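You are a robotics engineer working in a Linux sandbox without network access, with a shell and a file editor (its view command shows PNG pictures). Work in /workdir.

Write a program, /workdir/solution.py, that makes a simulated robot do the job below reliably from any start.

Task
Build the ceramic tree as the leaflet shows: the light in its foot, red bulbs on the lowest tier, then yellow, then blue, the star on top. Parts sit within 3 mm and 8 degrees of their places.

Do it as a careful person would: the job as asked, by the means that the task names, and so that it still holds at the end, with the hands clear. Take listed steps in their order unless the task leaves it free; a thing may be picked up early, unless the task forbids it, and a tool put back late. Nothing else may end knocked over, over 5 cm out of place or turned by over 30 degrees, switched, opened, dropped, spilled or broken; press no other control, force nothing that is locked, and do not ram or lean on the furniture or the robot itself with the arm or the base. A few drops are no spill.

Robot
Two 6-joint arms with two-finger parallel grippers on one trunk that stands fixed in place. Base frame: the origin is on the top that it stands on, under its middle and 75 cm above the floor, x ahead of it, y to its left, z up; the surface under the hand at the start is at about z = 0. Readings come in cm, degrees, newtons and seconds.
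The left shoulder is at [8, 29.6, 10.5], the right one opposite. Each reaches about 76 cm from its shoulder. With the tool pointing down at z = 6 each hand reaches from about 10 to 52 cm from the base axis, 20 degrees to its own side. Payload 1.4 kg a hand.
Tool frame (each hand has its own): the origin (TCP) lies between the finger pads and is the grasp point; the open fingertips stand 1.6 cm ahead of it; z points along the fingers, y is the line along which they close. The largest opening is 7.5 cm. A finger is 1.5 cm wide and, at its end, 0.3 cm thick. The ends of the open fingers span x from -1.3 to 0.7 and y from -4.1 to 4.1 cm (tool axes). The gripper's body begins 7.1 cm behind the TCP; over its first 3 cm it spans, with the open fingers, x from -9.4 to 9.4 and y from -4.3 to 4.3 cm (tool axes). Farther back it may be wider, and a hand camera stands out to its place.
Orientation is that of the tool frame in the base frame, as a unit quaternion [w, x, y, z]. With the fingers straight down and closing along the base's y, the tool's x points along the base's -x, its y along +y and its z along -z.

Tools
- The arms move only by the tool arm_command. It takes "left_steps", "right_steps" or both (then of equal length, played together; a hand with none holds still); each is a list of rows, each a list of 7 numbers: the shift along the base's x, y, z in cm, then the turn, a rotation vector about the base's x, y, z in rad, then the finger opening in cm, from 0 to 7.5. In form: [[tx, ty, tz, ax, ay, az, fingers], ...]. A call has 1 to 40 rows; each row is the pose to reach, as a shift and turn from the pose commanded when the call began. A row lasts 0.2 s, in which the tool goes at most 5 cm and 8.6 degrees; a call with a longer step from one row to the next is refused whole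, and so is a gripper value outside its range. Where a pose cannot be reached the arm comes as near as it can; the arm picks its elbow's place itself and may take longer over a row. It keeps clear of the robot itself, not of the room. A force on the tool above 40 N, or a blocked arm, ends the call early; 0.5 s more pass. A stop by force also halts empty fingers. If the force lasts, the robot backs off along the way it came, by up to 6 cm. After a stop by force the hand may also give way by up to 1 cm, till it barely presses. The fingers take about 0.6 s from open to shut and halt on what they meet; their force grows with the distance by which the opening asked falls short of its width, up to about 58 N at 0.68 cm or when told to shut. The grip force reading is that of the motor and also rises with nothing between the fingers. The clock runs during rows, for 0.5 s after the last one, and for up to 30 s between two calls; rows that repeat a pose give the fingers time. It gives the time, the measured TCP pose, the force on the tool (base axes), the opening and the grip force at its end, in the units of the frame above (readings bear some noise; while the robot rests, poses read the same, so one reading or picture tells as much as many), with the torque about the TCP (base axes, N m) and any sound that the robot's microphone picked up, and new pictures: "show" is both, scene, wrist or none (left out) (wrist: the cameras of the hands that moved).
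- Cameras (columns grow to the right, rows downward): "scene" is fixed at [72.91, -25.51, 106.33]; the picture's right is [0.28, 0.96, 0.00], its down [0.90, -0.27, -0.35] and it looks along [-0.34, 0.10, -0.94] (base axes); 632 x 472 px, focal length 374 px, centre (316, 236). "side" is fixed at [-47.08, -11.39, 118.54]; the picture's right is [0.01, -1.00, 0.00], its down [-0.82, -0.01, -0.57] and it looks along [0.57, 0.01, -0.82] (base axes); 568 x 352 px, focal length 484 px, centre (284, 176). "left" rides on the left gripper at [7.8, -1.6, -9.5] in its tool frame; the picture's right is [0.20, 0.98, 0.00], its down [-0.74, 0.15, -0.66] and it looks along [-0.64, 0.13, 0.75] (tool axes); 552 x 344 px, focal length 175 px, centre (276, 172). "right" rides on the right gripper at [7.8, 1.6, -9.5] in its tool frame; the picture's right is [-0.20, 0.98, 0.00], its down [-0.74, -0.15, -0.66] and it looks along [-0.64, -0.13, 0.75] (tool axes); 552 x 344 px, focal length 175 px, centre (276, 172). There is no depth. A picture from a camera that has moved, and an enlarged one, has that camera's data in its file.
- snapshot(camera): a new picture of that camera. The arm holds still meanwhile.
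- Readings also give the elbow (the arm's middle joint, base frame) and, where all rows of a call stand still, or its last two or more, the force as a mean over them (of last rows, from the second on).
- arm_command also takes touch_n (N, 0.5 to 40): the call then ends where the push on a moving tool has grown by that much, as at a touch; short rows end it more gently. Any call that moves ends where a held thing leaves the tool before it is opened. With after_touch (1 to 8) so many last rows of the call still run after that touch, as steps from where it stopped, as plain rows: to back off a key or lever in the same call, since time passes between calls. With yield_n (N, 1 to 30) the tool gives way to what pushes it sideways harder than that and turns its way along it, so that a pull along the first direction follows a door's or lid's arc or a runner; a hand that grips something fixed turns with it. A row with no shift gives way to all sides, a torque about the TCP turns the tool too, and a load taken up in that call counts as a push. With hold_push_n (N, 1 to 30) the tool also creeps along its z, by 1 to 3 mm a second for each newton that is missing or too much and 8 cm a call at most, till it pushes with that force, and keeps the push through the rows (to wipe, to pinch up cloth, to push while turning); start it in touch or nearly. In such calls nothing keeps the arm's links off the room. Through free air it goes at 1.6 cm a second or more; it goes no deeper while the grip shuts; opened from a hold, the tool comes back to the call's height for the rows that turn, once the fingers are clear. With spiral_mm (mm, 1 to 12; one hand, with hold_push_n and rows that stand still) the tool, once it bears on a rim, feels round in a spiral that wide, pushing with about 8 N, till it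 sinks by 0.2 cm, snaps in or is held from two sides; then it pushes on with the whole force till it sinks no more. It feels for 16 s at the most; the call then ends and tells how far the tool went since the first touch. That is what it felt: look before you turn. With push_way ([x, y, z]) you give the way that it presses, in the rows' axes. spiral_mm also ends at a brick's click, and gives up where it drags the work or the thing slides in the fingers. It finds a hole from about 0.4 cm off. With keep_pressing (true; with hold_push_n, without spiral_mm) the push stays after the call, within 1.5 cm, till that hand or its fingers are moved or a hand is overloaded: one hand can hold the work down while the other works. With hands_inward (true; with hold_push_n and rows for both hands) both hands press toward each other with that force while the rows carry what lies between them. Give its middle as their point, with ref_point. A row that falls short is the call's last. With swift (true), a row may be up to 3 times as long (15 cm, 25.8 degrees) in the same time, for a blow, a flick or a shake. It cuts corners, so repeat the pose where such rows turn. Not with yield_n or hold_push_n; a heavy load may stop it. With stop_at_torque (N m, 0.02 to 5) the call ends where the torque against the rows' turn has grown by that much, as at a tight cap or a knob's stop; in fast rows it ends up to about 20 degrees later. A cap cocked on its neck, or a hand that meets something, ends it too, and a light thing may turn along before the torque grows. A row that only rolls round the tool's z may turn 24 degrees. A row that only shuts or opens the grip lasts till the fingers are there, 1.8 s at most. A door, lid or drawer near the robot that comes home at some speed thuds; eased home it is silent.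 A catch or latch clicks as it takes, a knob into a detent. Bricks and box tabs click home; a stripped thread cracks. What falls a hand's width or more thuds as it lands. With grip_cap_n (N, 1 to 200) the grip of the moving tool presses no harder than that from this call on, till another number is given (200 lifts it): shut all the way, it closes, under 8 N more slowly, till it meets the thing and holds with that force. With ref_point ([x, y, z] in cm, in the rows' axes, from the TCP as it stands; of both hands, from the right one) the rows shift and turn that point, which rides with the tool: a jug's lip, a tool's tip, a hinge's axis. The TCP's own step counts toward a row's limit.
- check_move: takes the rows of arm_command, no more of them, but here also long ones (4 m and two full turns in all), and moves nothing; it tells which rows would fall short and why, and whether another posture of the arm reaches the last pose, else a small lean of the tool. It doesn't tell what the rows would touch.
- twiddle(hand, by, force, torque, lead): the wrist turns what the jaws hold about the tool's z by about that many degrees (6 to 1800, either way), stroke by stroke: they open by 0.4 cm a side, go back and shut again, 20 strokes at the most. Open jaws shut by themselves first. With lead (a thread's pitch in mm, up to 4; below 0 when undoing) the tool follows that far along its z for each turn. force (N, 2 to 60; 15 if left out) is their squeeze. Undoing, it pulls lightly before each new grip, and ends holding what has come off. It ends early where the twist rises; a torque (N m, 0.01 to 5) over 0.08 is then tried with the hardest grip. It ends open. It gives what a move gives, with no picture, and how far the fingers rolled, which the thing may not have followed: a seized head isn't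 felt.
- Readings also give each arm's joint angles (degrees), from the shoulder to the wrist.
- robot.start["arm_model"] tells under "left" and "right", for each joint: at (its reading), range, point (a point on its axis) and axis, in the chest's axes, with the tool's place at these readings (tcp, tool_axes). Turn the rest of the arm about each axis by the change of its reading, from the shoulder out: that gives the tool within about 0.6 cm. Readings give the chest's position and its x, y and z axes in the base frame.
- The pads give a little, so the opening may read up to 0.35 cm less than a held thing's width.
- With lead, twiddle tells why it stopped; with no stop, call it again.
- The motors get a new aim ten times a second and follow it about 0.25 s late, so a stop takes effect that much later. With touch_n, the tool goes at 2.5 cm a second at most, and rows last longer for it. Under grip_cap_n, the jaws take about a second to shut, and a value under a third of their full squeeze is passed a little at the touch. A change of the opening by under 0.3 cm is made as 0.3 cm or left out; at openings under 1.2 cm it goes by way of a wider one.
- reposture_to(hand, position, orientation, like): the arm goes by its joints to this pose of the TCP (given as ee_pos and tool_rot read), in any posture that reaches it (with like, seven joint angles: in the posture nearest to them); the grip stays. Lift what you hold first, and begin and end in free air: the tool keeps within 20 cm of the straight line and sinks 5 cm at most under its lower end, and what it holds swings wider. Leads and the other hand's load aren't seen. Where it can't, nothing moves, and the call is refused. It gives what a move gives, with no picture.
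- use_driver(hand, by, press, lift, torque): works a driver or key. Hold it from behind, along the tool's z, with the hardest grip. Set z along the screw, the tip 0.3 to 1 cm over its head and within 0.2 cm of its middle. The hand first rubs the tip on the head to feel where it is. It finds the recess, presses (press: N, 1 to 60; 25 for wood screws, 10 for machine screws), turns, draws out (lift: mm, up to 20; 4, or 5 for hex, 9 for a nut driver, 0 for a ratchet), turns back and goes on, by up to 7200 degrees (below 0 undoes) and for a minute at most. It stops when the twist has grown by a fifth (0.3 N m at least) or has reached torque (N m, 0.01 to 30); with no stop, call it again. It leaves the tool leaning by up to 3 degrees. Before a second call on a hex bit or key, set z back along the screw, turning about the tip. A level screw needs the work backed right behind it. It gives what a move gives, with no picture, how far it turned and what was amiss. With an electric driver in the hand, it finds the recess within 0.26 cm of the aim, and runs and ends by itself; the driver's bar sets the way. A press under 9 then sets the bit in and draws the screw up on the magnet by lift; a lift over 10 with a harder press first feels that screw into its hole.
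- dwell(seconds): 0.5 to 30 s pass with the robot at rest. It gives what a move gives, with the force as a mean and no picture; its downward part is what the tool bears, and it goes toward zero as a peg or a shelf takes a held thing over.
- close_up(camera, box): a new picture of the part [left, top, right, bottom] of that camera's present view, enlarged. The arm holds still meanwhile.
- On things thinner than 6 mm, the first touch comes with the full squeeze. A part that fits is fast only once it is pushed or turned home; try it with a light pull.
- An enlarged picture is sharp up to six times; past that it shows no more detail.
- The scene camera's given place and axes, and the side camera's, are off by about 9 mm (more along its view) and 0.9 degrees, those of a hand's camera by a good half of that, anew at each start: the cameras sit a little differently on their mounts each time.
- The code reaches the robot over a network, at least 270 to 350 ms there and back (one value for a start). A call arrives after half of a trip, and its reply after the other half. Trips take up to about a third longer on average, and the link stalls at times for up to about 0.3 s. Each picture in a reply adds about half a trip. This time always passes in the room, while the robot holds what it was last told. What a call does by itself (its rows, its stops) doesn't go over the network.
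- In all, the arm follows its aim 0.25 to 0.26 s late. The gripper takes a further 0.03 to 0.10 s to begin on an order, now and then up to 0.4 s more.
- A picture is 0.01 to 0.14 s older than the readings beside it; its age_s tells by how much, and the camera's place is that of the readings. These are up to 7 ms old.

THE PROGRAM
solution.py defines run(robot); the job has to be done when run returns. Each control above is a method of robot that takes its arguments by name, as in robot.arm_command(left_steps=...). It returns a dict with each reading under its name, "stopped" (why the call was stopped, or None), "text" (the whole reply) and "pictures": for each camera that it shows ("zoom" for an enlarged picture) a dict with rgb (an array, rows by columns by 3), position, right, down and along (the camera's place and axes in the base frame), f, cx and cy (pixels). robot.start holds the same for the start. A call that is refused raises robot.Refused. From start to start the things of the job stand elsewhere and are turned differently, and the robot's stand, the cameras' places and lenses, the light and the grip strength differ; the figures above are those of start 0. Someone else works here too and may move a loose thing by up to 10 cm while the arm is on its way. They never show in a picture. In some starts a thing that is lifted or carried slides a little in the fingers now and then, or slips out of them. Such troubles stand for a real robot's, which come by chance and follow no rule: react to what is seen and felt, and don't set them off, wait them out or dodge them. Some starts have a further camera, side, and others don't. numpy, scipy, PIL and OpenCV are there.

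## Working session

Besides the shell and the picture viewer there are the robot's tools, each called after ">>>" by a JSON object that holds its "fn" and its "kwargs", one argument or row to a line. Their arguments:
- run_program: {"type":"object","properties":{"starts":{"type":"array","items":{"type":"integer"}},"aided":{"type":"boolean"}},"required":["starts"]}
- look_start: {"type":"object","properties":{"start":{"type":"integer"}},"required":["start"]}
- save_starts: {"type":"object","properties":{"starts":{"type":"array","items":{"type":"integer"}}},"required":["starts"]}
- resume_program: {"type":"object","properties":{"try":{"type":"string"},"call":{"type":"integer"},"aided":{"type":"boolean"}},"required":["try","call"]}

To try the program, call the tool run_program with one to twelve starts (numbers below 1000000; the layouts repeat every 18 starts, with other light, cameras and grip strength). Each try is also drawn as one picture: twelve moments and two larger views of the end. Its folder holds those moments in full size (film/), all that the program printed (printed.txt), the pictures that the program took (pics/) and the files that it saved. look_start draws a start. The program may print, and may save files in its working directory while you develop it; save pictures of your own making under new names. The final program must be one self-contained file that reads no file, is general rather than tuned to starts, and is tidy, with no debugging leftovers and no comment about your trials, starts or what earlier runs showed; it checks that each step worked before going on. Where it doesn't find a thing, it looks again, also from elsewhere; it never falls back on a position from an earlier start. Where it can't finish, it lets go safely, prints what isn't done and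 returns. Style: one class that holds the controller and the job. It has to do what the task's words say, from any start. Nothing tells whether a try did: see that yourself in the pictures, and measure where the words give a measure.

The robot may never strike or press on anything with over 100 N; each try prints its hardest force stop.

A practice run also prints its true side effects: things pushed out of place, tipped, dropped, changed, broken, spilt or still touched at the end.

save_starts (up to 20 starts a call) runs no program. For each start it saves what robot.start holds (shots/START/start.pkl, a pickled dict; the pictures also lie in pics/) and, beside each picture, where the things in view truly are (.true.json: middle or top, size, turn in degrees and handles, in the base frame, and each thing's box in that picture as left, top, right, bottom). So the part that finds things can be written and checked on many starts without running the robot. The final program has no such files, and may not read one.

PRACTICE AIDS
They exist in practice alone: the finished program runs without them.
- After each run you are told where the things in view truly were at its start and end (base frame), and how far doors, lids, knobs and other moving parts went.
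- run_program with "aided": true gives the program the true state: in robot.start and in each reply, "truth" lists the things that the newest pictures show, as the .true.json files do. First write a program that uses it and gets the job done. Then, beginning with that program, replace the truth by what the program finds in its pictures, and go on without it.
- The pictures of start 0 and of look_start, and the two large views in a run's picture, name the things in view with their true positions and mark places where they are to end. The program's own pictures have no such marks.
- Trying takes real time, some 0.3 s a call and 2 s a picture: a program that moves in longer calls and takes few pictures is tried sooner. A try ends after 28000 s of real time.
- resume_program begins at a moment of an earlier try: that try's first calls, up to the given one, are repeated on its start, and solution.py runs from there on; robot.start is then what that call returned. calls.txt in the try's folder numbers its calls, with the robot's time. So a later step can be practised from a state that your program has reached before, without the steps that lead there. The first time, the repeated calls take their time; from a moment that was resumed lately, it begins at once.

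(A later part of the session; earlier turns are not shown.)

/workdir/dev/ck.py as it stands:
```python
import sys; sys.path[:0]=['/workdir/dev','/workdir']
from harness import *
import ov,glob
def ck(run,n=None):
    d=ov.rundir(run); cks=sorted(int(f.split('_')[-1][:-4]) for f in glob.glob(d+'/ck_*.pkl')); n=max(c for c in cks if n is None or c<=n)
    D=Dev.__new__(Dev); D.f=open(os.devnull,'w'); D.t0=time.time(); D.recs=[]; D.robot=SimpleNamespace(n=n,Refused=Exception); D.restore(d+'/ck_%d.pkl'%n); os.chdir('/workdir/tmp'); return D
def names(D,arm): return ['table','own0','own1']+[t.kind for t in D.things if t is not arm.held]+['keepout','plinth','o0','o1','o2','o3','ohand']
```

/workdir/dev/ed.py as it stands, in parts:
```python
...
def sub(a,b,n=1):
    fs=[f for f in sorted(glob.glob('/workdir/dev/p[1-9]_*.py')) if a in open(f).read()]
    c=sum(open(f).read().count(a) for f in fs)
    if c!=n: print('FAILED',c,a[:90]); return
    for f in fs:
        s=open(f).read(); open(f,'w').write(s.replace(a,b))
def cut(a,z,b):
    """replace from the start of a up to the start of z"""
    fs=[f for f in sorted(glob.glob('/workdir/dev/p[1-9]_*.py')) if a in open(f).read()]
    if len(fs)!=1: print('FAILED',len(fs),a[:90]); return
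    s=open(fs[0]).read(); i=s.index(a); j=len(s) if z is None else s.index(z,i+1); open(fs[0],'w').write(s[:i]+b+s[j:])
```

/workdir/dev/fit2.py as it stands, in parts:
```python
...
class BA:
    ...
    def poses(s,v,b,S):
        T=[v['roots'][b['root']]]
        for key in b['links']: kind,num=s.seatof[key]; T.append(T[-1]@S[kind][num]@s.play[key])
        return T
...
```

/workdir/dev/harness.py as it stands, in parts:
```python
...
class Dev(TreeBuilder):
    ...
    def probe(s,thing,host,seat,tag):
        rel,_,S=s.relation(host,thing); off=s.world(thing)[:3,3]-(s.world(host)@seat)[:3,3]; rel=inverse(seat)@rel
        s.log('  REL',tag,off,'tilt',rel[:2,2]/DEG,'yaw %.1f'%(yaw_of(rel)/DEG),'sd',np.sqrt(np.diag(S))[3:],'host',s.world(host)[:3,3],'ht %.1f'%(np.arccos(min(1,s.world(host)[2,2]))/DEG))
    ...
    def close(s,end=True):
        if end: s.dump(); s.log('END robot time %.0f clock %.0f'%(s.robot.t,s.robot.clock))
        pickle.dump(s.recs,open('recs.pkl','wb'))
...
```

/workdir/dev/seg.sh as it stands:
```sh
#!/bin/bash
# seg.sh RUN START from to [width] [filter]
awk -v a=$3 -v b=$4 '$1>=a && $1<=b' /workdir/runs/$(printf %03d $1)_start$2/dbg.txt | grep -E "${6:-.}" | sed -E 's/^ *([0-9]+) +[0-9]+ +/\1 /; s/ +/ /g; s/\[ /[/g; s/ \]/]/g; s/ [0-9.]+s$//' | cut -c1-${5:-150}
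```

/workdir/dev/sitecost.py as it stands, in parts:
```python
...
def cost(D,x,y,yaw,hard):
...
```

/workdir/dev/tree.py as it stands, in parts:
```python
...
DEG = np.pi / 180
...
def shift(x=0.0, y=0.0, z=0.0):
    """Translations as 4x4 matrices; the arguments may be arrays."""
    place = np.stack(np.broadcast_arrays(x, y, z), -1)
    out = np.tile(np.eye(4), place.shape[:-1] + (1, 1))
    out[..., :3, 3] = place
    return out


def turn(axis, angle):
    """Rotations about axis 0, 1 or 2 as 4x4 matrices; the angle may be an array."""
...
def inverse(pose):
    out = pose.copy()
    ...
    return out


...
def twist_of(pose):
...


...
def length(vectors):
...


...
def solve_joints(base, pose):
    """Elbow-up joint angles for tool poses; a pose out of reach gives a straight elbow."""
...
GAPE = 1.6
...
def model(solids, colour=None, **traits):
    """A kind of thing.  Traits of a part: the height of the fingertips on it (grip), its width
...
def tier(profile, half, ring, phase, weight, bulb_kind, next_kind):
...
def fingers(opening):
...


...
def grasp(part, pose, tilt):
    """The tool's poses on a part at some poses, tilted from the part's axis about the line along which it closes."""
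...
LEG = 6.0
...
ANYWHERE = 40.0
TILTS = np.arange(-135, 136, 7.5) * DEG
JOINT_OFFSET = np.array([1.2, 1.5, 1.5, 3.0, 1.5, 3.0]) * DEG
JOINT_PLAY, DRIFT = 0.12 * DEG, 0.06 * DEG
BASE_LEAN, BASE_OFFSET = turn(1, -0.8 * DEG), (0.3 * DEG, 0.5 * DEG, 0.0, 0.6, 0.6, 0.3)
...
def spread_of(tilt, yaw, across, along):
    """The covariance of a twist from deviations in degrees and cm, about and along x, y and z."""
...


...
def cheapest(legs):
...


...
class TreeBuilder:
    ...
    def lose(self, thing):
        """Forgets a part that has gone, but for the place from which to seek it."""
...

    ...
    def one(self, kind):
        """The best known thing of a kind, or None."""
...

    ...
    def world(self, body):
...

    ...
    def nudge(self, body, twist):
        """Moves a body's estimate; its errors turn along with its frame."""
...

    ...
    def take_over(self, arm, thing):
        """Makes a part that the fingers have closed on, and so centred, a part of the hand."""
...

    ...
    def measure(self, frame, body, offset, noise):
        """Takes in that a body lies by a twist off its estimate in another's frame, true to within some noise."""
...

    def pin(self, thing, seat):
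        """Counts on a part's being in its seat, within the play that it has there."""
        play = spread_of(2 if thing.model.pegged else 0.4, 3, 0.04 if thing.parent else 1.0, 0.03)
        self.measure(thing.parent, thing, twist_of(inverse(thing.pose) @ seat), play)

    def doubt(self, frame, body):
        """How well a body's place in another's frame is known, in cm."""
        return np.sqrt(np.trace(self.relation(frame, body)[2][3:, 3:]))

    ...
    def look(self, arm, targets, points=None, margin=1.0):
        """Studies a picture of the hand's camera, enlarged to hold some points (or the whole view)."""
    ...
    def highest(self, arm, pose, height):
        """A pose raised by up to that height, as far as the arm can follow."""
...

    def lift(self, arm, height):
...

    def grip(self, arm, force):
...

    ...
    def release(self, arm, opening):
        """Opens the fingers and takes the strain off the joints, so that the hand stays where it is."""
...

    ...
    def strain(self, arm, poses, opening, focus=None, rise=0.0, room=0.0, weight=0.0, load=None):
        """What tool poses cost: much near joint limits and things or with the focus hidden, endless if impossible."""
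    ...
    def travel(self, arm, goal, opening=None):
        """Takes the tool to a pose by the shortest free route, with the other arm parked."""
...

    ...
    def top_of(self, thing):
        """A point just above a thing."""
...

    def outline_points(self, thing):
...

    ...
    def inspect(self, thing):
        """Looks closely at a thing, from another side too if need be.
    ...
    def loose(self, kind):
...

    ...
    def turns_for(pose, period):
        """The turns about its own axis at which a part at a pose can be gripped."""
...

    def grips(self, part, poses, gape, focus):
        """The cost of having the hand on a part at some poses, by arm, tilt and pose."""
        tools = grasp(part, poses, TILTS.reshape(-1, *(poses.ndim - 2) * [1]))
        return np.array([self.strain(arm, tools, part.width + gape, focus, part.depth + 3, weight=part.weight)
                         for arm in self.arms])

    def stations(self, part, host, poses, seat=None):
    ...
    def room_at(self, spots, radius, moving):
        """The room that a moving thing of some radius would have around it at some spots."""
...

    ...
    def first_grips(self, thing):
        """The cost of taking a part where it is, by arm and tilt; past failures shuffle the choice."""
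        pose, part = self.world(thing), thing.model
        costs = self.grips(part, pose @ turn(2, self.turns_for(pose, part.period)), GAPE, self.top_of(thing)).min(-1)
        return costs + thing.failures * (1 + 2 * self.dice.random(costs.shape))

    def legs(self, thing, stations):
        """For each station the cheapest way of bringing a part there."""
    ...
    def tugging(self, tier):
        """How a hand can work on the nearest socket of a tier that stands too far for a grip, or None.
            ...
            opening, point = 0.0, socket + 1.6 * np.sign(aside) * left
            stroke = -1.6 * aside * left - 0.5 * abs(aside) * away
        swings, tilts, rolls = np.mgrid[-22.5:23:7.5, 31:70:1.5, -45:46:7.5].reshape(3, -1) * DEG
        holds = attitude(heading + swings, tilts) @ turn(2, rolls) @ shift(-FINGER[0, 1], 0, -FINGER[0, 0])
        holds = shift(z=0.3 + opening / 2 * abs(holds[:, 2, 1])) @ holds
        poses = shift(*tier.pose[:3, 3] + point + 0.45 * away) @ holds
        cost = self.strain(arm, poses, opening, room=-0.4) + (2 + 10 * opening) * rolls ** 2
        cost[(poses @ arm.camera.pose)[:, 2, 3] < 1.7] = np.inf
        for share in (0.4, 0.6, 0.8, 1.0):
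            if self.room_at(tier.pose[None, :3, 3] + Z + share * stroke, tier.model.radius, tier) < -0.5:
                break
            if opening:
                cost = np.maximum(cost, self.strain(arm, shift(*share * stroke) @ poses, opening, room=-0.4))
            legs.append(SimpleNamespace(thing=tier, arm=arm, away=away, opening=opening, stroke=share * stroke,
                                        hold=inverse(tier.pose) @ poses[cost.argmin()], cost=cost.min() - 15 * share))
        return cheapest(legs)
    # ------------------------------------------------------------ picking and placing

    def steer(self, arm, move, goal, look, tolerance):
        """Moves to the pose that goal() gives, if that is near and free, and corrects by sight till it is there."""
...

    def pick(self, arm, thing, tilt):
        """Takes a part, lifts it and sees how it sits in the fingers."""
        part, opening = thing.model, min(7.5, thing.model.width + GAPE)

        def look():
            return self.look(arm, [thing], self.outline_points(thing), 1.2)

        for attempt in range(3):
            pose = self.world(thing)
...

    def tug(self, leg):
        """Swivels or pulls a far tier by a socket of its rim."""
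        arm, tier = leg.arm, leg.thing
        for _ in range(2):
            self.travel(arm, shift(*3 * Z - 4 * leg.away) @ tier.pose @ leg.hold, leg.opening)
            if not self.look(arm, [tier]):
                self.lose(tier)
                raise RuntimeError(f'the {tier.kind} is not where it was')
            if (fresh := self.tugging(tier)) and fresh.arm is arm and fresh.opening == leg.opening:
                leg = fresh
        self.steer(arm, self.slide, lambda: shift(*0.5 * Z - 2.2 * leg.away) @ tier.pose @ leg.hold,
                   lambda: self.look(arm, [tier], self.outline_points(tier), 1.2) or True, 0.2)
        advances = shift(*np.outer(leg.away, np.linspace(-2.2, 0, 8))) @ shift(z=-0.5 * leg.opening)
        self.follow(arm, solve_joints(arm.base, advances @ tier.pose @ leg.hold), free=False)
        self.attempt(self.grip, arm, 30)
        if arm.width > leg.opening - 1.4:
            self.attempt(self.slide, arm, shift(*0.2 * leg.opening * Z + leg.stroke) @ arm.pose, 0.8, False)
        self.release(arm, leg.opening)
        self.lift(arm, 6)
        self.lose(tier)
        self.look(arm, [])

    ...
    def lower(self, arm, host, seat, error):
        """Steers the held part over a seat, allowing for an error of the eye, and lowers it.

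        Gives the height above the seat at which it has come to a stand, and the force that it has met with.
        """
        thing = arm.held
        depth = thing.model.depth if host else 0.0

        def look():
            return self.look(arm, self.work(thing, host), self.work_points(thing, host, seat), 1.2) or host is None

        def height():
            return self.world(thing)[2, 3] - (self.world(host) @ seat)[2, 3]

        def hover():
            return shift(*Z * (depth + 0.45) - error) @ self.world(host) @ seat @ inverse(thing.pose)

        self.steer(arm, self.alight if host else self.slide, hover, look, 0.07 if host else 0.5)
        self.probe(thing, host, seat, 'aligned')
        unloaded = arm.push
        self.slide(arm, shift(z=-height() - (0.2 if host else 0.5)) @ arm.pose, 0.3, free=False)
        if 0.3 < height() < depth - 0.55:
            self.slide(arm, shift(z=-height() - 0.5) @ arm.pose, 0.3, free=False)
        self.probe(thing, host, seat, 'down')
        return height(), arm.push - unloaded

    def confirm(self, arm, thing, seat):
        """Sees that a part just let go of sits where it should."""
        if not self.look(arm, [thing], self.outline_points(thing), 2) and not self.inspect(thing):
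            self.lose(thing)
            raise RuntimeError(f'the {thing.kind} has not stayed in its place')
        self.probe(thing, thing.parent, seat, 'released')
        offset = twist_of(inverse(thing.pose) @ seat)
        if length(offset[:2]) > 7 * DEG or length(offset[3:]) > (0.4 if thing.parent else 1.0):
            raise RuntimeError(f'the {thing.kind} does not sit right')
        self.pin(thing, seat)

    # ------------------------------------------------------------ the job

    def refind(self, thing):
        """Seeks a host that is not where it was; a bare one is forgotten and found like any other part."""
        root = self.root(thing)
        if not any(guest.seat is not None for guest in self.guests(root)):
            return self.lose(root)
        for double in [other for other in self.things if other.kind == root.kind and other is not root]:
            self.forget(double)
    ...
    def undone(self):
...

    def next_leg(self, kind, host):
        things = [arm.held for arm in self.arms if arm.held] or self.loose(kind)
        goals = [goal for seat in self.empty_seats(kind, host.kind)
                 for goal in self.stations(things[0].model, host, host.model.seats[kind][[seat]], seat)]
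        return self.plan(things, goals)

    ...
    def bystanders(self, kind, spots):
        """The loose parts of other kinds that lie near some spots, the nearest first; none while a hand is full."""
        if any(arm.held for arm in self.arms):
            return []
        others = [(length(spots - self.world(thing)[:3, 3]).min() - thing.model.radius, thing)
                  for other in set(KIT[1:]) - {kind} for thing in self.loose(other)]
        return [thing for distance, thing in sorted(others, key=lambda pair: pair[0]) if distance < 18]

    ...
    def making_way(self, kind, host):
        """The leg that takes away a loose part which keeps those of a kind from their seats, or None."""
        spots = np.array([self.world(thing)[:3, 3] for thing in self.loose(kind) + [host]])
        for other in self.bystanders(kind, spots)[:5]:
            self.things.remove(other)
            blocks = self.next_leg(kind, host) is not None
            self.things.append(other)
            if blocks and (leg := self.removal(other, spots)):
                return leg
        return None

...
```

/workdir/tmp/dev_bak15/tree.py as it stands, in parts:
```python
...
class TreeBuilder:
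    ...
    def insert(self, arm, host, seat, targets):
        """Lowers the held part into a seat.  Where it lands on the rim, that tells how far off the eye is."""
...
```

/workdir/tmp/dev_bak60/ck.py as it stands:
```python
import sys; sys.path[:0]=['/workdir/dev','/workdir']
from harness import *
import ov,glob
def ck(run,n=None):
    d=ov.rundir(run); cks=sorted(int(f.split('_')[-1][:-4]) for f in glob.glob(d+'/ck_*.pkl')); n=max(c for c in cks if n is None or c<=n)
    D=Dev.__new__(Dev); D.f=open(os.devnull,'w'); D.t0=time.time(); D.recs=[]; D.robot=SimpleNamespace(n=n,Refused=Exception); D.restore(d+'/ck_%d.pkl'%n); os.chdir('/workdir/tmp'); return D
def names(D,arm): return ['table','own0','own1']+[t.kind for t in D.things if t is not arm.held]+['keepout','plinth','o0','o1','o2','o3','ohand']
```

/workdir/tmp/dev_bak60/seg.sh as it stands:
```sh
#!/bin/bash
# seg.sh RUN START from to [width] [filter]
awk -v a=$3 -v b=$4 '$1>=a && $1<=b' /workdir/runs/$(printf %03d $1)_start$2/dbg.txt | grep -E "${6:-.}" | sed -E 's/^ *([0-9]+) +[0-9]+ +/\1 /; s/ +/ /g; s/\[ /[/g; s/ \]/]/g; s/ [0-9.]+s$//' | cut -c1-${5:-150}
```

```bash
cd /workdir; cat dev/harness.py; cat dev/res.sh dev/stub.sh dev/final.sh dev/build.sh dev/ed.py
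```

```text
"""dev wrapper: logging, records of fits, checkpoints"""
import io,contextlib,sys,time,pickle,os,traceback,importlib.util
import numpy as np
np.set_printoptions(precision=2,suppress=True,linewidth=200)
import tree
from tree import *
class Proxy:
    def __init__(s,robot,log): s.robot=robot; s.start=robot.start; s.Refused=robot.Refused; s.n=0; s.npic=0; s.log=log; s.last=None; s.truth=None; s.t=0; s.clock=0; s.cap=1300; s.lastmove=None
    def __getattr__(s,name):
        f=getattr(s.robot,name)
        def call(**k):
            if s.n>s.cap: raise SystemError('dev cap')
            t=time.time(); r=f(**k); s.t+=time.time()-t; s.n+=1; s.last=r
            if 'truth' in r: s.truth=r['truth']
            if 'clock' in r: s.clock=r['clock']
            if name=='arm_command':
                s.lastmove=r
                for l in r['text'].split('\n'):
                    if not l.startswith(('clock','stops so far','left_','right_','chest','left joints','right joints')) and l.strip(): s.log('   TEXT',l[:200])
            return r
        return call
class Dev(TreeBuilder):
    verbose=1
    def __init__(s,robot):
        s.f=open('dbg.txt','w',buffering=1); s.t0=time.time(); s.recs=[]; s.moves=[]; s.real=robot
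        s.robot=Proxy(robot,s.log); super().__init__(s.robot)
    def log(s,*a): print('%4d %5.0f'%(s.robot.n,time.time()-s.t0),*a,file=s.f)
    def shoot(s,camera,*a,**k):
        v=super().shoot(camera,*a,**k); v.n=s.robot.n; v.fits=[]
        s.recs.append(dict(n=v.n,cam=camera.name,pic={k:v for k,v in v.picture.items() if k!='rgb'},fits=v.fits,eye=s.world(camera),
            state=[(t.kind,s.world(t)) for t in s.things],arms=[(a.reading.copy(),a.errors.copy(),a.width) for a in s.arms],truth=s.robot.last.get('truth')))
        return v
    def snap(s,camera,*a):
        p=super().snap(camera,*a); arm=camera.parent
        if arm:
            sw=twist_of(inverse(shift(*arm.offset)@arm.told@camera.given)@picture_pose(p)); a,b=length(sw[:3])/DEG,length(sw[3:])
            if a>0.25 or b>0.15: s.log('  SWAY %.2f deg %.2f cm'%(a,b))
        return p
    def read_ends(s,view,b,*a):
        p=b.pose.copy(); super().read_ends(view,b,*a)
        if p[:3,2]@b.pose[:3,2]<0: s.log('  FLIP',b.kind)
    def read_square(s,view,foot,scene):
        b=yaw_of(s.world(foot)); sd=np.sqrt(s.relation(None,foot)[2][2,2]); super().read_square(view,foot,scene); d=yaw_of(s.world(foot))-b
        if abs(d)>2*DEG or sd>4*DEG: s.log('  square %.1f -> %.1f sd %.1f'%(b/DEG,(b+d)/DEG,np.sqrt(s.relation(None,foot)[2][2,2])/DEG))
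    def settle(s,view,body,sights,pose,*a):
        keep={}; fo=tree.fit_outline
        def spy(*a): keep['fit']=fo(*a); return keep['fit']
        tree.fit_outline=spy
        try: r=super().settle(view,body,sights,pose,*a)
        finally: tree.fit_outline=fo
        fit=keep['fit']; kind=getattr(body,'kind','hand')
        if fit is not None and hasattr(view,'fits'):
            ch=twist_of(inverse(sights.expected)@fit.pose); chi=ch@np.linalg.solve(sights.spread,ch)
            view.fits.append((kind,body.slot,fit.pose,r,fit.share,chi,fit.count,fit.information,sights.expected,getattr(body.parent,'name',getattr(body.parent,'kind',None))))
        return r
    def study(s,view,targets=()):
        before=list(s.things); t=time.time(); r=super().study(view,targets)
        short=lambda k:k.replace(' bulb','').replace(' tier','')
        s.log('  pic',view.camera.name,'f%d'%view.picture['f'],' '.join('%s%s:%.2f/%.0f'%('' if f[3] else '!',short(f[0]),f[4],f[5]) for f in view.fits),'%.1fs'%(time.time()-t),
              *['+%s%s'%(short(x.kind),x.pose[:3,3].round(1)) for x in s.things if not any(x is y for y in before)],*['-%s%s'%(short(x.kind),x.pose[:3,3].round(1)) for x in before if not any(x is y for y in s.things)])
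        return r
    def follow(s,arm,path,free=True,**k):
        goal=tool_pose(arm.base,path[-1]); d=goal[:3,3]-arm.pose[:3,3]; caller=sys._getframe(1).f_code.co_name
        super().follow(arm,path,free,**k)
        if caller!='route': s.log('  '+caller,d,'miss',arm.pose[:3,3]-goal[:3,3],'F',np.array(s.robot.lastmove[arm.name+'_contact_force']).round(0),'w',arm.width)
    def route(s,arm,goal,opening=None):
        t=time.time(); super().route(arm,goal,opening); s.log('  route',arm.name,arm.pose[:3,3].round(1),(arm.joints/DEG).round(0),'miss',arm.pose[:3,3]-tool_pose(arm.base,goal)[:3,3])
    def grip(s,arm,force):
        super().grip(arm,force); s.log('  grip ->',arm.width,s.robot.lastmove[arm.name+'_grip_force'])
    def release(s,arm,opening):
        p=arm.pose[:3,3].copy(); super().release(arm,opening); s.log('  release ->',arm.width,arm.pose[:3,3]-p)
    def advance(s,*a):
        s.checkpoint()
        try: super().advance(*a)
        finally: s.close(False)
    def attempt(s,step,*a):
        with contextlib.redirect_stdout(io.StringIO()): t=super().attempt(step,*a)
        if t: s.log('MISHAP',step.__name__,type(t).__name__,t,*(traceback.format_exception(t)[-3:] if isinstance(t,(IndexError,KeyError,ValueError)) else ()))
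        return t
    def plan(s,things,goals):
        t=time.time(); p=super().plan(things,goals)
        if p is None: return None
        st=p.station
        s.log('PLAN',p.thing.kind,s.world(p.thing)[:3,3].round(1),p.arm.name,'tilt %.0f cost %.1f'%(99 if p.tilt is None else p.tilt/DEG,p.cost),'->',getattr(st.host,'kind','table'),st.seat,(s.world(st.host)@st.seats[0])[:3,3].round(1),'%.1fs'%(time.time()-t))
        return p
    def resiting(s,foot):
        p=super().resiting(foot)
        if p: s.log('PLAN foot',foot.pose[:3,3].round(1),p.arm.name,'tilt %.0f cost %.1f'%(p.tilt/DEG,p.cost),'-> table',p.station.seats[0,:3,3])
        return p
    def making_way(s,*a):
        s.log('MAKEWAY?'); p=super().making_way(*a)
        if p: s.log('PLAN makeway',p.thing.kind,p.arm.name,p.tilt/DEG,p.cost,p.station.seats[0,:3,3])
        return p
    def tug(s,l): s.log('PLAN tug',l.thing.kind,l.thing.pose[:3,3],l.opening,l.stroke,'cost %.1f'%l.cost); super().tug(l)
    def clearing(s,*a):
        p=super().clearing(*a)
        if p: s.log('PLAN clearing',p.thing.kind,s.world(p.thing)[:3,3],p.arm.name,p.tilt/DEG,p.cost,(s.world(p.station.host)@p.station.seats[0])[:3,3])
        return p
    def probe(s,thing,host,seat,tag):
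        rel,_,S=s.relation(host,thing); off=s.world(thing)[:3,3]-(s.world(host)@seat)[:3,3]; rel=inverse(seat)@rel
        s.log('  REL',tag,off,'tilt',rel[:2,2]/DEG,'yaw %.1f'%(yaw_of(rel)/DEG),'sd',np.sqrt(np.diag(S))[3:],'host',s.world(host)[:3,3],'ht %.1f'%(np.arccos(min(1,s.world(host)[2,2]))/DEG))
    def search(s,*k): s.log('SEARCH',k[0] if len(k)==1 else [x for x in set(k) if len(s.loose(x))!=k.count(x)]); super().search(*k)
    def audit(s): s.checkpoint(); s.log('AUDIT'); super().audit()
    def dump(s):
        for t in [t for t in s.things if t.seat is None]:
            W=s.world(t); s.log('   ',t.kind,W[:3,3],'yaw %.0f tilt %.1f'%(yaw_of(W)/DEG,np.arccos(min(1,W[2,2]))/DEG),'seen',t.sightings,'sd',np.sqrt(np.diag(s.relation(None,t)[2]))[2:5]*(57,1,1))
        for a in [a for a in s.arms if hasattr(a,'camera')]: s.log('   ',a.name,a.errors[:6]/DEG,'sd',np.sqrt(np.diag(s.spread))[a.slot:a.slot+6]/DEG,'base',a.errors[12:]*(57,57,57,1,1,1),'cam',twist_of(inverse(a.camera.given)@a.camera.pose)*(57,57,57,1,1,1))
    def checkpoint(s):
        pickle.dump({k:getattr(s,k) for k in s.__dict__ if k not in('f','t0','recs','moves','real','robot')},open('ck_%d.pkl'%s.robot.n,'wb'))
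    def restore(s,path):
        s.__dict__.update(pickle.load(open(path,'rb'))); s.robot.n=int(path.split('_')[-1][:-4])
        for t in s.things: t.model=next((m for k,m in FALLEN if k==t.kind and len(m.rests)==len(t.model.rests)),MODELS[t.kind]); t.solids=t.model.solids
        s.__dict__.setdefault('missed',None)
        for a in s.arms: a.__dict__.setdefault("lead",0.0); a.offset=np.linalg.solve(a.sums[:,:6],a.sums[:,6])[3:]
    def close(s,end=True):
        if end: s.dump(); s.log('END robot time %.0f clock %.0f'%(s.robot.t,s.robot.clock))
        pickle.dump(s.recs,open('recs.pkl','wb'))
def session(robot,body,ck=None):
    D=Dev(robot)
    try:
        if ck: D.restore(ck)
        body(D)
    except Exception: D.log(traceback.format_exc()); print('EXC',traceback.format_exc().split('\n')[-2])
    finally: D.close()
#!/bin/bash
# res.sh RUN START CK LEGS : stub that resumes from a checkpoint and does so many legs
cd /workdir && bash dev/build.sh && cat > solution.py <<F
import sys; sys.path.insert(0,'/workdir/dev')
from harness import *
def body(D):
    for k in range($4):
        if not D.undone(): break
        if D.attempt(D.advance,*D.undone()[0]): D.attempt(D.recover)
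def run(robot): session(robot,body,'/workdir/runs/$(printf %03d $1)_start$2/ck_$3.pkl')
F
#!/bin/bash
cd /workdir && bash dev/build.sh && cat > solution.py <<F
import sys; sys.path.insert(0,'/workdir/dev')
from harness import *
def run(robot): session(robot,lambda D:D.build())
F
#!/bin/bash
cd /workdir && bash dev/build.sh && grep -v "self.probe(" dev/tree.py > solution.py && python3 -m py_compile solution.py && wc -l solution.py
#!/bin/bash
cd /workdir/dev && cat p[1-9]_*.py > tree.py && python3 -m py_compile tree.py
import glob
def sub(a,b,n=1):
    fs=[f for f in sorted(glob.glob('/workdir/dev/p[1-9]_*.py')) if a in open(f).read()]
    c=sum(open(f).read().count(a) for f in fs)
    if c!=n: print('FAILED',c,a[:90]); return
    for f in fs:
        s=open(f).read(); open(f,'w').write(s.replace(a,b))
def cut(a,z,b):
    """replace from the start of a up to the start of z"""
    fs=[f for f in sorted(glob.glob('/workdir/dev/p[1-9]_*.py')) if a in open(f).read()]
    if len(fs)!=1: print('FAILED',len(fs),a[:90]); return
    s=open(fs[0]).read(); i=s.index(a); j=len(s) if z is None else s.index(z,i+1); open(fs[0],'w').write(s[:i]+b+s[j:])
```

```bash
cd /workdir/dev; python3 - <<'E'
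from ed import *
# --- fix 1
sub("""        if 0.3 < height() < depth - 0.55:
""","""        if 0.3 < height() < depth - 0.55 and not thing.model.pegged:
""")
cut("""    def confirm(self, arm, thing, seat):""","""    # ------------------------------------------------------------ the job""",'''    def confirm(self, arm, thing, seat):
        """Sees that a part just let go of sits where it should, from a better place if that is in doubt."""
        def offset():
            return twist_of(inverse(thing.pose) @ seat)

        def sits():
            return length(offset()[:2]) < 7 * DEG and length(offset()[3:]) < (0.4 if thing.parent else 1.0)

        seen = self.look(arm, [thing], self.outline_points(thing), 2)
        if not (seen and sits()) and not self.inspect(thing) and not seen:
            self.lose(thing)
            raise RuntimeError(f'the {thing.kind} has not stayed in its place')
        self.probe(thing, thing.parent, seat, 'released')
        if not sits():
            raise RuntimeError(f'the {thing.kind} does not sit right')
        play = spread_of(2 if thing.model.pegged else 0.4, 3, 0.04 if thing.parent else 1.0, 0.03)
        self.measure(thing.parent, thing, offset(), play)

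''')
cut("""    def pin(self, thing, seat):""","""    def doubt(self, frame, body):""","")
sub("""        things = [arm.held for arm in self.arms if arm.held] or self.loose(kind)
        goals =""","""        \"\"\"The next leg of a step; a part in the hand comes first, then one that sits ill on the host.\"\"\"
        things = self.loose(kind)
        things = ([thing for thing in things if thing.parent in self.arms]
                  or [thing for thing in things if thing.parent is host] or things)
        goals =""")
E
grep -n "self.pin\|\.pin(" p*.py harness.py; bash build.sh; cd ..; bash dev/seg.sh 60 141 355 385 170 | head -70
```

```text
p8_hands.py:199:        self.pin(thing, seat)
355 pic right f174 yellow:1.00/2 large:0.70/6 !foot:0.39/4 medium:0.65/3 !tip:0.53/1 star:1.00/2 yellow:1.00/0 yellow:0.78/2 red:1.00/0 blue:0.85/0 board:1.00/7
356 slide [0.26 0.33 -3.64] miss [0.04 0.02 -0.07] F [1. -0. 1.] w 2.77
357 pic right f699 yellow:1.00/3 tip:0.78/1 board:0.95/0
358 alight [-0.06 0.12 -2.15] miss [0.05 0. 0.18] F [-1. -0. 1.] w 2.77
359 pic right f699 yellow:1.00/0 !tip:0.49/0 board:0.98/1
360 grip -> 1.05 27.4
361 slide [0. 0. 6.] miss [0.16 0.17 -0.27] F [0. -0. -1.] w 1.05
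362 pic right f699 yellow:1.00/1 tip:0.92/0 blue:1.00/0
363 route right [36.1 -25.8 17.3] [6. -1. 96. 66. -11. -29.] miss [0.04 -0.05 0.13]
364 pic right f303 medium:0.72/10 yellow:1.00/0 large:0.83/1 foot:0.93/1 !tip:0.51/5 yellow:0.81/1 red:1.00/1 red:1.00/1 yellow:0.87/0 board:0.94/6
365 alight [-0.23 0.01 -3.75] miss [-0.17 0.1 0.01] F [-0. -1. 0.] w 1.05
366 pic right f521 medium:0.84/12 yellow:1.00/0 large:0.88/0 yellow:0.95/2 red:1.00/0 red:1.00/1 yellow:0.91/1
366 REL aligned [0.02 0.04 1.5] tilt [-0.02 -0.31] yaw 0.1 sd [0.07 0.03 0.06] host [39.8 -21.1 8.46] ht 0.0
367 slide [0. -0. -1.7] miss [-0.06 -0.07 0.15] F [-0. -0. 2.] w 1.05
367 REL down [-0.02 -0.04 -0.05] tilt [-0.31 -0.01] yaw -0.1 sd [0.1 0.07 0.1] host [39.8 -21.1 8.46] ht 0.0
368 release -> 1.76 [-0.01 0.02 -0.]
369 slide [0. -0. 4.08] miss [0.14 0.06 -0.18] F [-2. 0. -2.] w 1.76
370 pic right f699 yellow:1.00/0 large:0.71/1 medium:0.83/3 red:1.00/0 yellow:1.00/1
370 REL released [0.01 -0.03 0.01] tilt [-0.65 0.65] yaw 0.0 sd [0.1 0.04 0.14] host [39.8 -21.1 8.46] ht 0.0
370 MAKEWAY?
371 route right [51.6 -28.5 11.3] [2. 29. 74. 53. 0. 2.] miss [-0.1 0.43 0.39]
372 pic right f699 yellow:1.00/0 0.0s +yellow[54.9 -29.3 0.6]
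372 MISHAP advance LookupError no yellow bulb can be brought to its place
372 MAKEWAY?
373 route right [51.9 -29.8 10.9] [-1. 30. 73. 54. -6. -14.] miss [0.07 -0.26 0.02]
374 pic right f699 yellow:1.00/0 0.0s +yellow[54.9 -29.3 0.6]
374 MISHAP advance LookupError no yellow bulb can be brought to its place
374 MAKEWAY?
375 route right [51.7 -29.5 10.6] [-0. 30. 73. 54. -7. -14.] miss [-0.13 0.09 -0.28]
376 pic right f699 yellow:1.00/0 0.0s +yellow[55. -29.1 0.6]
376 MISHAP advance LookupError no yellow bulb can be brought to its place
376 MAKEWAY?
377 route right [52. -29.4 11.2] [-0. 30. 73. 54. -6. -14.] miss [0.07 -0.15 0.31]
378 pic right f699 yellow:1.00/0 0.0s +yellow[55. -29.1 0.6]
378 MISHAP advance LookupError no yellow bulb can be brought to its place
378 MAKEWAY?
379 route right [51.8 -29.3 10.5] [0. 30. 74. 53. -6. -14.] miss [-0.06 0.05 -0.39]
380 pic right f699 yellow:1.00/0 0.0s +yellow[55. -29.1 0.6]
380 MISHAP advance LookupError no yellow bulb can be brought to its place
381 route right [25. -46.6 41.2] [-40. -25. 75. 65. 0. 0.] miss [-0.09 -0.04 0.11]
381 leaflet [55.02 -7.85 0.03] yaw 45 tilt 0.2 seen 0 sd [0.83 0.63 0.92]
381 foot [39.83 -21.15 0.02] yaw 51 tilt 0.2 seen 37 sd [0.61 0.5 0.39]
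381 blue bulb [17.21 -17.11 0.] yaw 0 tilt 0.2 seen 8 sd [0.1 0.4 0.41]
381 small tier [8.12 8.23 -0.] yaw 20 tilt 0.0 seen 11 sd [0.36 0.38 0.39]
381 star [19.75 -1.56 0.72] yaw 45 tilt 0.2 seen 14 sd [0.56 0.4 0.39]
381 blue bulb [39.46 12.58 0.01] yaw -0 tilt 0.1 seen 19 sd [0.1 0.38 0.48]
381 blue bulb [27.64 14.02 0.01] yaw -0 tilt 0.3 seen 14 sd [0.1 0.38 0.44]
381 board [19.75 -1.56 0.01] yaw -45 tilt 0.1 seen 37 sd [0.35 0.39 0.4]
381 blue bulb [51.72 -14.86 0.01] yaw -0 tilt 0.5 seen 42 sd [0.1 0.4 0.53]
381 tip [39.53 -3.5 -0.01] yaw -10 tilt 0.1 seen 52 sd [0.38 0.38 0.48]
381 yellow bulb [55.03 -29.09 0.6] yaw -30 tilt 90.6 seen 0 sd [4.97 0.11 0.6]
381 left [0.12 1.23 -0.17 0.17 0.35 -1.48] sd [0.38 0.44 0.7 0.6 0.34 0.3] base [0.12 -0.49 0. 0.17 0.18 -0.09] cam [-0.15 -0.28 -0.09 -0.02 0.16 -1.49]
381 right [1.02 0.88 0.29 -0.85 2.58 0.86] sd [0.37 0.19 0.22 0.22 0.17 0.24] base [-0.03 -0.19 0. 0.1 -0.07 0.08] cam [0.39 0.09 -0.22 0.14 -0.05 -0.45]
381 END robot time 843 clock 651Traceback (most recent call last):
  File "<stdin>", line 6, in <module>
  File "/workdir/dev/ed.py", line 12, in cut
    s=open(fs[0]).read(); i=s.index(a); j=len(s) if z is None else s.index(z,i+1); open(fs[0],'w').write(s[:i]+b+s[j:])
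                                                                   ~~~~~~~^^^^^^^
ValueError: substring not found
```

```bash
cd /workdir/dev; python3 - <<'E'
from ed import *
cut("""    def confirm(self, arm, thing, seat):""",None,'''    def confirm(self, arm, thing, seat):
        """Sees that a part just let go of sits where it should, from a better place if that is in doubt."""
        def offset():
            return twist_of(inverse(thing.pose) @ seat)

        def sits():
            return length(offset()[:2]) < 7 * DEG and length(offset()[3:]) < (0.4 if thing.parent else 1.0)

        seen = self.look(arm, [thing], self.outline_points(thing), 2)
        if not (seen and sits()) and not self.inspect(thing) and not seen:
            self.lose(thing)
            raise RuntimeError(f'the {thing.kind} has not stayed in its place')
        self.probe(thing, thing.parent, seat, 'released')
        if not sits():
            raise RuntimeError(f'the {thing.kind} does not sit right')
        play = spread_of(2 if thing.model.pegged else 0.4, 3, 0.04 if thing.parent else 1.0, 0.03)
        self.measure(thing.parent, thing, offset(), play)
''')
cut("""    def pin(self, thing, seat):""","""    def doubt(self, frame, body):""","")
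sub("""        things = [arm.held for arm in self.arms if arm.held] or self.loose(kind)
        goals =""","""        \"\"\"The next leg of a step; a part in the hand comes first, then one that sits ill on the host.\"\"\"
        things = self.loose(kind)
        things = ([thing for thing in things if thing.parent in self.arms]
                  or [thing for thing in things if thing.parent is host] or things)
        goals =""")
E
grep -n "self.pin\|\.pin(\|and not thing.model.pegged" p*.py harness.py; bash build.sh; cd ..; bash dev/seg.sh 60 141 290 345 190 "PLAN|REL|MISHAP|slide|SEARCH" | head -60
```

```text
p8_hands.py:185:        if 0.3 < height() < depth - 0.55 and not thing.model.pegged:
293 REL aligned [0.02 -0.03 1.58] tilt [0.58 0.21] yaw -0.2 sd [0.08 0.03 0.07] host [39.5 -21.13 8.44] ht 0.2
294 slide [0. -0. -1.78] miss [-0.04 0.07 0.16] F [2. 1. 0.] w 1.05
294 REL down [-0. 0.05 -0.04] tilt [0.3 0.21] yaw -0.0 sd [0.11 0.07 0.11] host [39.5 -21.13 8.44] ht 0.2
296 slide [0. 0. 4.08] miss [0.12 0.09 0.11] F [-2. -1. -1.] w 1.76
297 REL released [0.04 0.04 -0.09] tilt [-0.46 -0.11] yaw -0.0 sd [0.1 0.04 0.14] host [39.49 -21.12 8.44] ht 0.2
297 PLAN yellow bulb [48.6 -29.9 -0.] right tilt 22 cost 3.9 -> medium tier 1 [35. -17.4 9.2]
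300 slide [0.19 -0.29 -4.05] miss [-0.05 -0.1 -0.11] F [1. 0. 1.] w 2.77
307 slide [0. -0. 6.] miss [0.22 0.07 -0.1] F [0. 0. -0.] w 1.05
316 REL aligned [-0.05 0.03 1.48] tilt [-0.12 -0.01] yaw -0.0 sd [0.06 0.02 0.05] host [39.52 -21.13 8.45] ht 0.1
317 slide [-0. -0. -1.68] miss [0.05 -0.04 0.4] F [0. -0. 4.] w 1.05
317 REL down [0.02 -0.02 0.2] tilt [-0.66 0.07] yaw -0.3 sd [0.09 0.07 0.09] host [39.52 -21.13 8.45] ht 0.1
319 slide [-0. 0. 4.08] miss [0.15 -0.04 0.04] F [-2. -1. -0.] w 1.76
320 REL released [0.03 -0.1 -0.01] tilt [-0.84 -0.32] yaw -0.0 sd [0.1 0.04 0.14] host [39.52 -21.13 8.45] ht 0.2
320 PLAN yellow bulb [35.4 -25.8 8.7] right tilt 38 cost 6.5 -> medium tier 3 [44. -24.8 9.1]
324 slide [1.9 0.52 -3.39] miss [-0.03 0.05 0.07] F [0. -1. 0.] w 2.77
326 slide [-0.38 -0.03 0.22] miss [0.02 -0.04 -0.13] F [0. -0. -1.] w 2.77
331 slide [-0. -0. 6.] miss [0.13 0.16 0.05] F [-0. -0. -1.] w 1.05
344 REL aligned [0.07 0.08 1.75] tilt [-0.02 -0.04] yaw -0.2 sd [0.07 0.03 0.04] host [40.05 -20.95 8.48] ht 0.1
345 slide [-0. 0. -1.95] miss [0.2 0.01 0.69] F [1. -0. 1.] w 1.05
```

```bash
cd /workdir/dev; python3 - <<'E'
from ed import *
sub("""TILTS = np.arange(-135, 136, 7.5) * DEG
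""","""TILTS = np.arange(-135, 136, 7.5) * DEG
SKEWS = np.array([0, -20, 20, -40, 40]) * DEG
""")
sub('''    def grips(self, part, poses, gape, focus):
        """The cost of having the hand on a part at some poses, by arm, tilt and pose."""
        tools = grasp(part, poses, TILTS.reshape(-1, *(poses.ndim - 2) * [1]))
        return np.array([self.strain(arm, tools, part.width + gape, focus, part.depth + 3, weight=part.weight)
                         for arm in self.arms])
''','''    def handles(self, thing):
        """The poses in a part's own frame as which it can be gripped, with the opening and the extra cost.

        A lying bulb may be taken askew: it swings into line as the fingers close.
        """
        part, pose = thing.model, self.world(thing)
        pivot, lying = shift(z=part.grip + 0.5), thing.kind.endswith('bulb') and pose[2, 2] < 0.5
        return [SimpleNamespace(frame=turn(2, angle) @ pivot @ turn(0, skew) @ inverse(pivot), skewed=skew != 0,
                                opening=min(part.width + GAPE + 2.5 * abs(skew), 7.5), cost=3 * LEG * abs(skew))
                for skew in SKEWS[:None if lying else 1] for angle in self.turns_for(pose, part.period)]

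    def grips(self, part, poses, opening, focus, rise):
        """The cost of having the hand on a part at some poses, by arm, tilt and pose."""
        tools = grasp(part, poses, TILTS.reshape(-1, *(poses.ndim - 2) * [1]))
        return np.array([self.strain(arm, tools, opening, focus, rise, weight=part.weight) for arm in self.arms])
''')
E
grep -n "self.grips(" p*.py
```

```text
p7_plan.py:32:        costs = np.max([self.grips(part, places @ turn(2, key * part.period), part.parting if final else GAPE, focus)
p7_plan.py:87:        costs = self.grips(part, pose @ turn(2, self.turns_for(pose, part.period)), GAPE, self.top_of(thing)).min(-1)
```

```bash
cd /workdir/dev; python3 - <<'E'
from ed import *
cut("""    def handles(self, thing):""","""    def grips(self, part, poses, opening""",'''    def handles(self, thing):
        """Sets of poses, in a part's own frame, as which it can be gripped; each with its opening and extra cost.

        A lying bulb may be taken askew: it swings into line as the fingers close.
        """
        part, pose = thing.model, self.world(thing)
        pivot, lying = shift(z=part.grip + 0.5), thing.kind.endswith('bulb') and pose[2, 2] < 0.5
        return [(turn(2, self.turns_for(pose, part.period)) @ pivot @ turn(0, skew) @ inverse(pivot),
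                 min(part.width + GAPE + 2.5 * abs(skew), 7.5), 5 * LEG * abs(skew))
                for skew in (SKEWS if lying else SKEWS[:1])]

''')
sub("""        costs = np.max([self.grips(part, places @ turn(2, key * part.period), part.parting if final else GAPE, focus)
                        .min(-1) for key in range(part.keys if final else 1)], 0)
""","""        opening = part.width + (part.parting if final else GAPE)
        costs = np.max([self.grips(part, places @ turn(2, key * part.period), opening, focus, part.depth + 3).min(-1)
                        for key in range(part.keys if final else 1)], 0)
""")
sub("""        pose, part = self.world(thing), thing.model
        costs = self.grips(part, pose @ turn(2, self.turns_for(pose, part.period)), GAPE, self.top_of(thing)).min(-1)
""","""        costs = np.min([self.grips(thing.model, self.world(thing) @ frames, opening, self.top_of(thing), 3).min(-1)
                        + extra for frames, opening, extra in self.handles(thing)], 0)
""")
cut("""    def pick(self, arm, thing, tilt):""","""    def tug(self, leg):""",'''    def handle(self, arm, thing, tilt):
        """The handiest pose in a part's frame at which a hand can grip it with some tilt, and the opening for it."""
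        options = []
        for frames, opening, extra in self.handles(thing):
            poses = grasp(thing.model, self.world(thing) @ frames, tilt)
            cost = self.strain(arm, poses, opening, self.top_of(thing), 3) + extra
            cost += 0.3 * Rotation.from_matrix((inverse(arm.pose) @ poses)[:, :3, :3]).magnitude()
            options.append(SimpleNamespace(cost=cost.min(), frame=frames[cost.argmin()], opening=opening))
        if not (best := cheapest(options)):
            raise RuntimeError(f'the {thing.kind} cannot be gripped that way')
        return best.frame, best.opening

    def pick(self, arm, thing, tilt):
        """Takes a part, lifts it and sees how it sits in the fingers."""
        part = thing.model

        def look():
            return self.look(arm, [thing], self.outline_points(thing), 1.2)

        def over(height):
            return self.highest(arm, grasp(part, self.world(thing) @ frame, tilt), height)

        for attempt in range(3):
            frame, opening = self.handle(arm, thing, tilt)
            if attempt and length(twist_of(inverse(arm.pose) @ over(6)) * (8, 8, 8, 1, 1, 1)) < 2.5:
                break
            self.travel(arm, over(6), opening)
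            if not self.look(arm, [thing]) and not look():
                self.lose(thing)
                self.look(arm, [])
                raise RuntimeError(f'the {thing.kind} is not where it was')
        clear = self.top_of(thing)[2] - over(6)[2, 3] + 7.4
        self.steer(arm, self.slide, lambda: over(clear), look, 0.3)
        self.steer(arm, self.alight, lambda: over(0.0), look, 0.13)
        self.grip(arm, part.force)
        if not -0.5 < arm.width - part.width < 0.2 + 0.1 * part.width:
            self.release(arm, opening)
            raise RuntimeError(f'the fingers have missed the {thing.kind}')
        self.nudge(thing, twist_of(frame))
        self.take_over(arm, thing)
        self.lift(arm, 6)
        look()

''')
cut("""        for share in (0.4, 0.6, 0.8, 1.0):""","""        return cheapest(legs)""",'''        for share in np.arange(1, 11) / 10:
            if self.room_at(tier.pose[None, :3, 3] + Z + share * stroke, tier.model.radius, tier) < -0.5:
                break
            tier.solids = []
            cost = np.maximum(cost, self.strain(arm, shift(*share * stroke) @ poses, opening, room=-0.4))
            tier.solids = tier.model.solids
            legs.append(SimpleNamespace(thing=tier, arm=arm, away=away, opening=opening, stroke=share * stroke,
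                                        hold=inverse(tier.pose) @ poses[cost.argmin()], cost=cost.min() - 15 * share))
''')
sub("""        return cheapest(legs)
""","""        return cheapest(legs[3:])
""")
E
bash build.sh; cd ..; bash dev/seg.sh 60 149 95 135 190 "PLAN|MISHAP|slide|SEARCH|route|tug|grip|blue" | head -50
```

```text
96 route right [32.2 -24. 12.2] [13. 1. 103. 70. 2. 12.] miss [0.06 -0.08 0.06]
104 slide [0. 0. -1.91] miss [-0.01 -0.04 0.32] F [1. -1. 5.] w 2.89
106 slide [0. 0. 3.05] miss [-0.11 0. -0.14] F [0. 0. -0.] w 4.58
107 PLAN tug large tier [79.13 -15.33 0.] 0.0 [-0.84 -8.18 -0.] cost -11.4
108 route right [68.7 -11.2 5.1] [15. 51. 66. 7. -4. 20.] miss [0.04 0.01 0.52]
110 route right [68.7 -11. 4.6] [17. 53. 60. 14. 4. 18.] miss [0.08 -0. 0.02]
112 slide [1.66 0.32 -2.51] miss [0.07 -0.25 0.21] F [-4. -1. 0.] w 0.0
114 slide [-0.04 0.23 -0.26] miss [-0.07 0.04 -0.22] F [-1. -1. 0.] w 0.0
116 tug [2.23 0.37 -0.3] miss [0.13 0.04 -0.02] F [-5. -1. 0.] w 0.0
117 grip -> 0.0 25.3
118 slide [-0.84 -8.17 0.] miss [0.2 1.94 0.47] F [2. 2. 1.] w 0.0
120 slide [0. -0. 6.] miss [0.03 -0.18 -0.17] F [-1. 1. 0.] w 0.0
121 SEARCH large tier
123 route right [26.1 -46.4 39.9] [-40. -26. 77. 64. 0. -0.] miss [-0.16 0.07 -0.48]
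124 pic scene f923 foot:0.96/0 medium:0.91/0 small:0.96/0 tip:0.93/0 !star:0.56/0 light:0.79/0 yellow:0.83/0 yellow:0.92/0 yellow:0.92/0 yellow:1.00/0 red:1.00/0 red:1.00/0 !blue:0.00/0 blue
124 PLAN tug large tier [79.94 -17.82 -0.] 2.4 [-11.81 -1.97 -0.] cost -10.2
125 route right [68.9 -17.2 5.4] [16. 52. 60. 19. 23. 26.] miss [0.11 0.1 0.68]
127 route right [68.8 -17.1 4.4] [16. 52. 61. 18. 22. 26.] miss [-0.02 0.11 -0.3]
129 slide [1.76 0.01 -2.17] miss [0.14 -0.13 0.34] F [-4. -2. -0.] w 2.41
131 slide [-0.14 0.11 -0.38] miss [0. -0.02 -0.09] F [-2. -0. 0.] w 2.41
133 tug [2.18 0.24 -1.61] miss [0.1 0.22 0.95] F [-6. -1. 2.] w 2.41
134 grip -> 1.65 28.1
```

```bash
cd /workdir/dev; python3 - <<'E'
from ed import *
sub("""            blocks = self.next_leg(kind, host) is not None
""","""            blocks = self.next_leg(kind, host) or self.tugging(self.loose(kind)[0])
""")
sub("""if distance < 18]""","""if distance < 26]""")
E
bash build.sh; cd ..; export OMP_NUM_THREADS=1; cat > tmp/t1.py <<'E'
import sys; sys.path.insert(0,'/workdir/dev')
from ck import *
for n in (107,124):
    D=ck('60:149',n); t=D.loose('large tier')[0]; t0=time.time(); l=D.tugging(t)
    print(n,t.pose[:3,3],None if l is None else (l.opening,l.stroke,l.cost,solve_joints(l.arm.base,t.pose@l.hold)/DEG),time.time()-t0)
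    print([(x.kind,x.pose[:3,3].round(1)) for x in D.things if x.pose[0,3]>40 and x.parent is None])
    if l is None:
        t0=time.time(); m=D.making_way('large tier',D.one('foot')); print('makeway',m and (m.thing.kind,m.thing.pose[:3,3],m.cost,(D.world(m.station.host)@m.station.seats[0])[:3,3]),time.time()-t0)
for r,n,k in (('60:141',374,'yellow bulb'),('60:149',544,'blue bulb')):
    D=ck(r,n); t=D.loose(k)[0]; t0=time.time(); c=D.first_grips(t); print(r,t.pose[:3,3],c.min(),TILTS[c.argmin()%37]/DEG,time.time()-t0)
    kind,h=D.undone()[0]; l=D.next_leg(kind,D.one(h)); print(l and (l.cost,l.tilt/DEG,getattr(l.station.host,'kind',None)))
    if l: f,o=D.handle(l.arm,t,l.tilt); print(twist_of(f),o)
E
python3 tmp/t1.py
```

```text
107 [ 79.13 -15.33   0.  ] (0.0, array([-0.84, -8.18, -0.  ]), np.float64(-11.03020567947177), array([19.31, 66.14, 44.02, 16.08, 18.78, 35.67])) 1.1590149402618408
[('leaflet', array([51.7, 23.7,  0. ])), ('large tier', array([ 79.1, -15.3,   0. ])), ('medium tier', array([80. , 11.5, -0. ])), ('yellow bulb', array([ 49.2, -14.2,  -0. ])), ('yellow bulb', array([46.6, -3.1, -0. ])), ('yellow bulb', array([52.7, -2.9, -0. ])), ('blue bulb', array([ 57.8, -14.8,  -0. ])), ('blue bulb', array([56.3, 18.1, -0. ])), ('red bulb', array([42.2, 10. ,  0. ]))]
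124 [ 79.94 -17.82  -0.  ] (2.4, array([-11.81,  -1.97,  -0.  ]), np.float64(-10.1723887502481), array([15.43, 68.16, 36.57, 25.9 , 22.48, 25.45])) 2.8532967567443848
[('leaflet', array([51.7, 23.7,  0. ])), ('medium tier', array([79.9, 11.5,  0. ])), ('yellow bulb', array([ 49.2, -14.2,  -0. ])), ('yellow bulb', array([46.5, -3.1, -0. ])), ('yellow bulb', array([52.6, -2.9, -0. ])), ('blue bulb', array([56.2, 18.1, -0. ])), ('red bulb', array([42.1,  9.9,  0. ])), ('large tier', array([ 79.9, -17.8,  -0. ])), ('blue bulb', array([ 57.8, -15.5,   0.6]))]
60:141 [ 54.95 -29.34   0.58] 13.857225921126748 -82.5 0.04272794723510742
(np.float64(22.366778221661615), np.float64(-75.0), 'medium tier')
[-0.   -0.55  3.09  0.    0.73  0.13] 3.6726646259971645
60:149 [ 57.86 -15.37   0.6 ] 13.538507147204353 -52.5 0.03446316719055176
(np.float64(18.16043426875013), np.float64(-59.99999999999999), 'small tier')
[-0.   -0.55  3.09  0.    0.73  0.13] 3.6726646259971645
```

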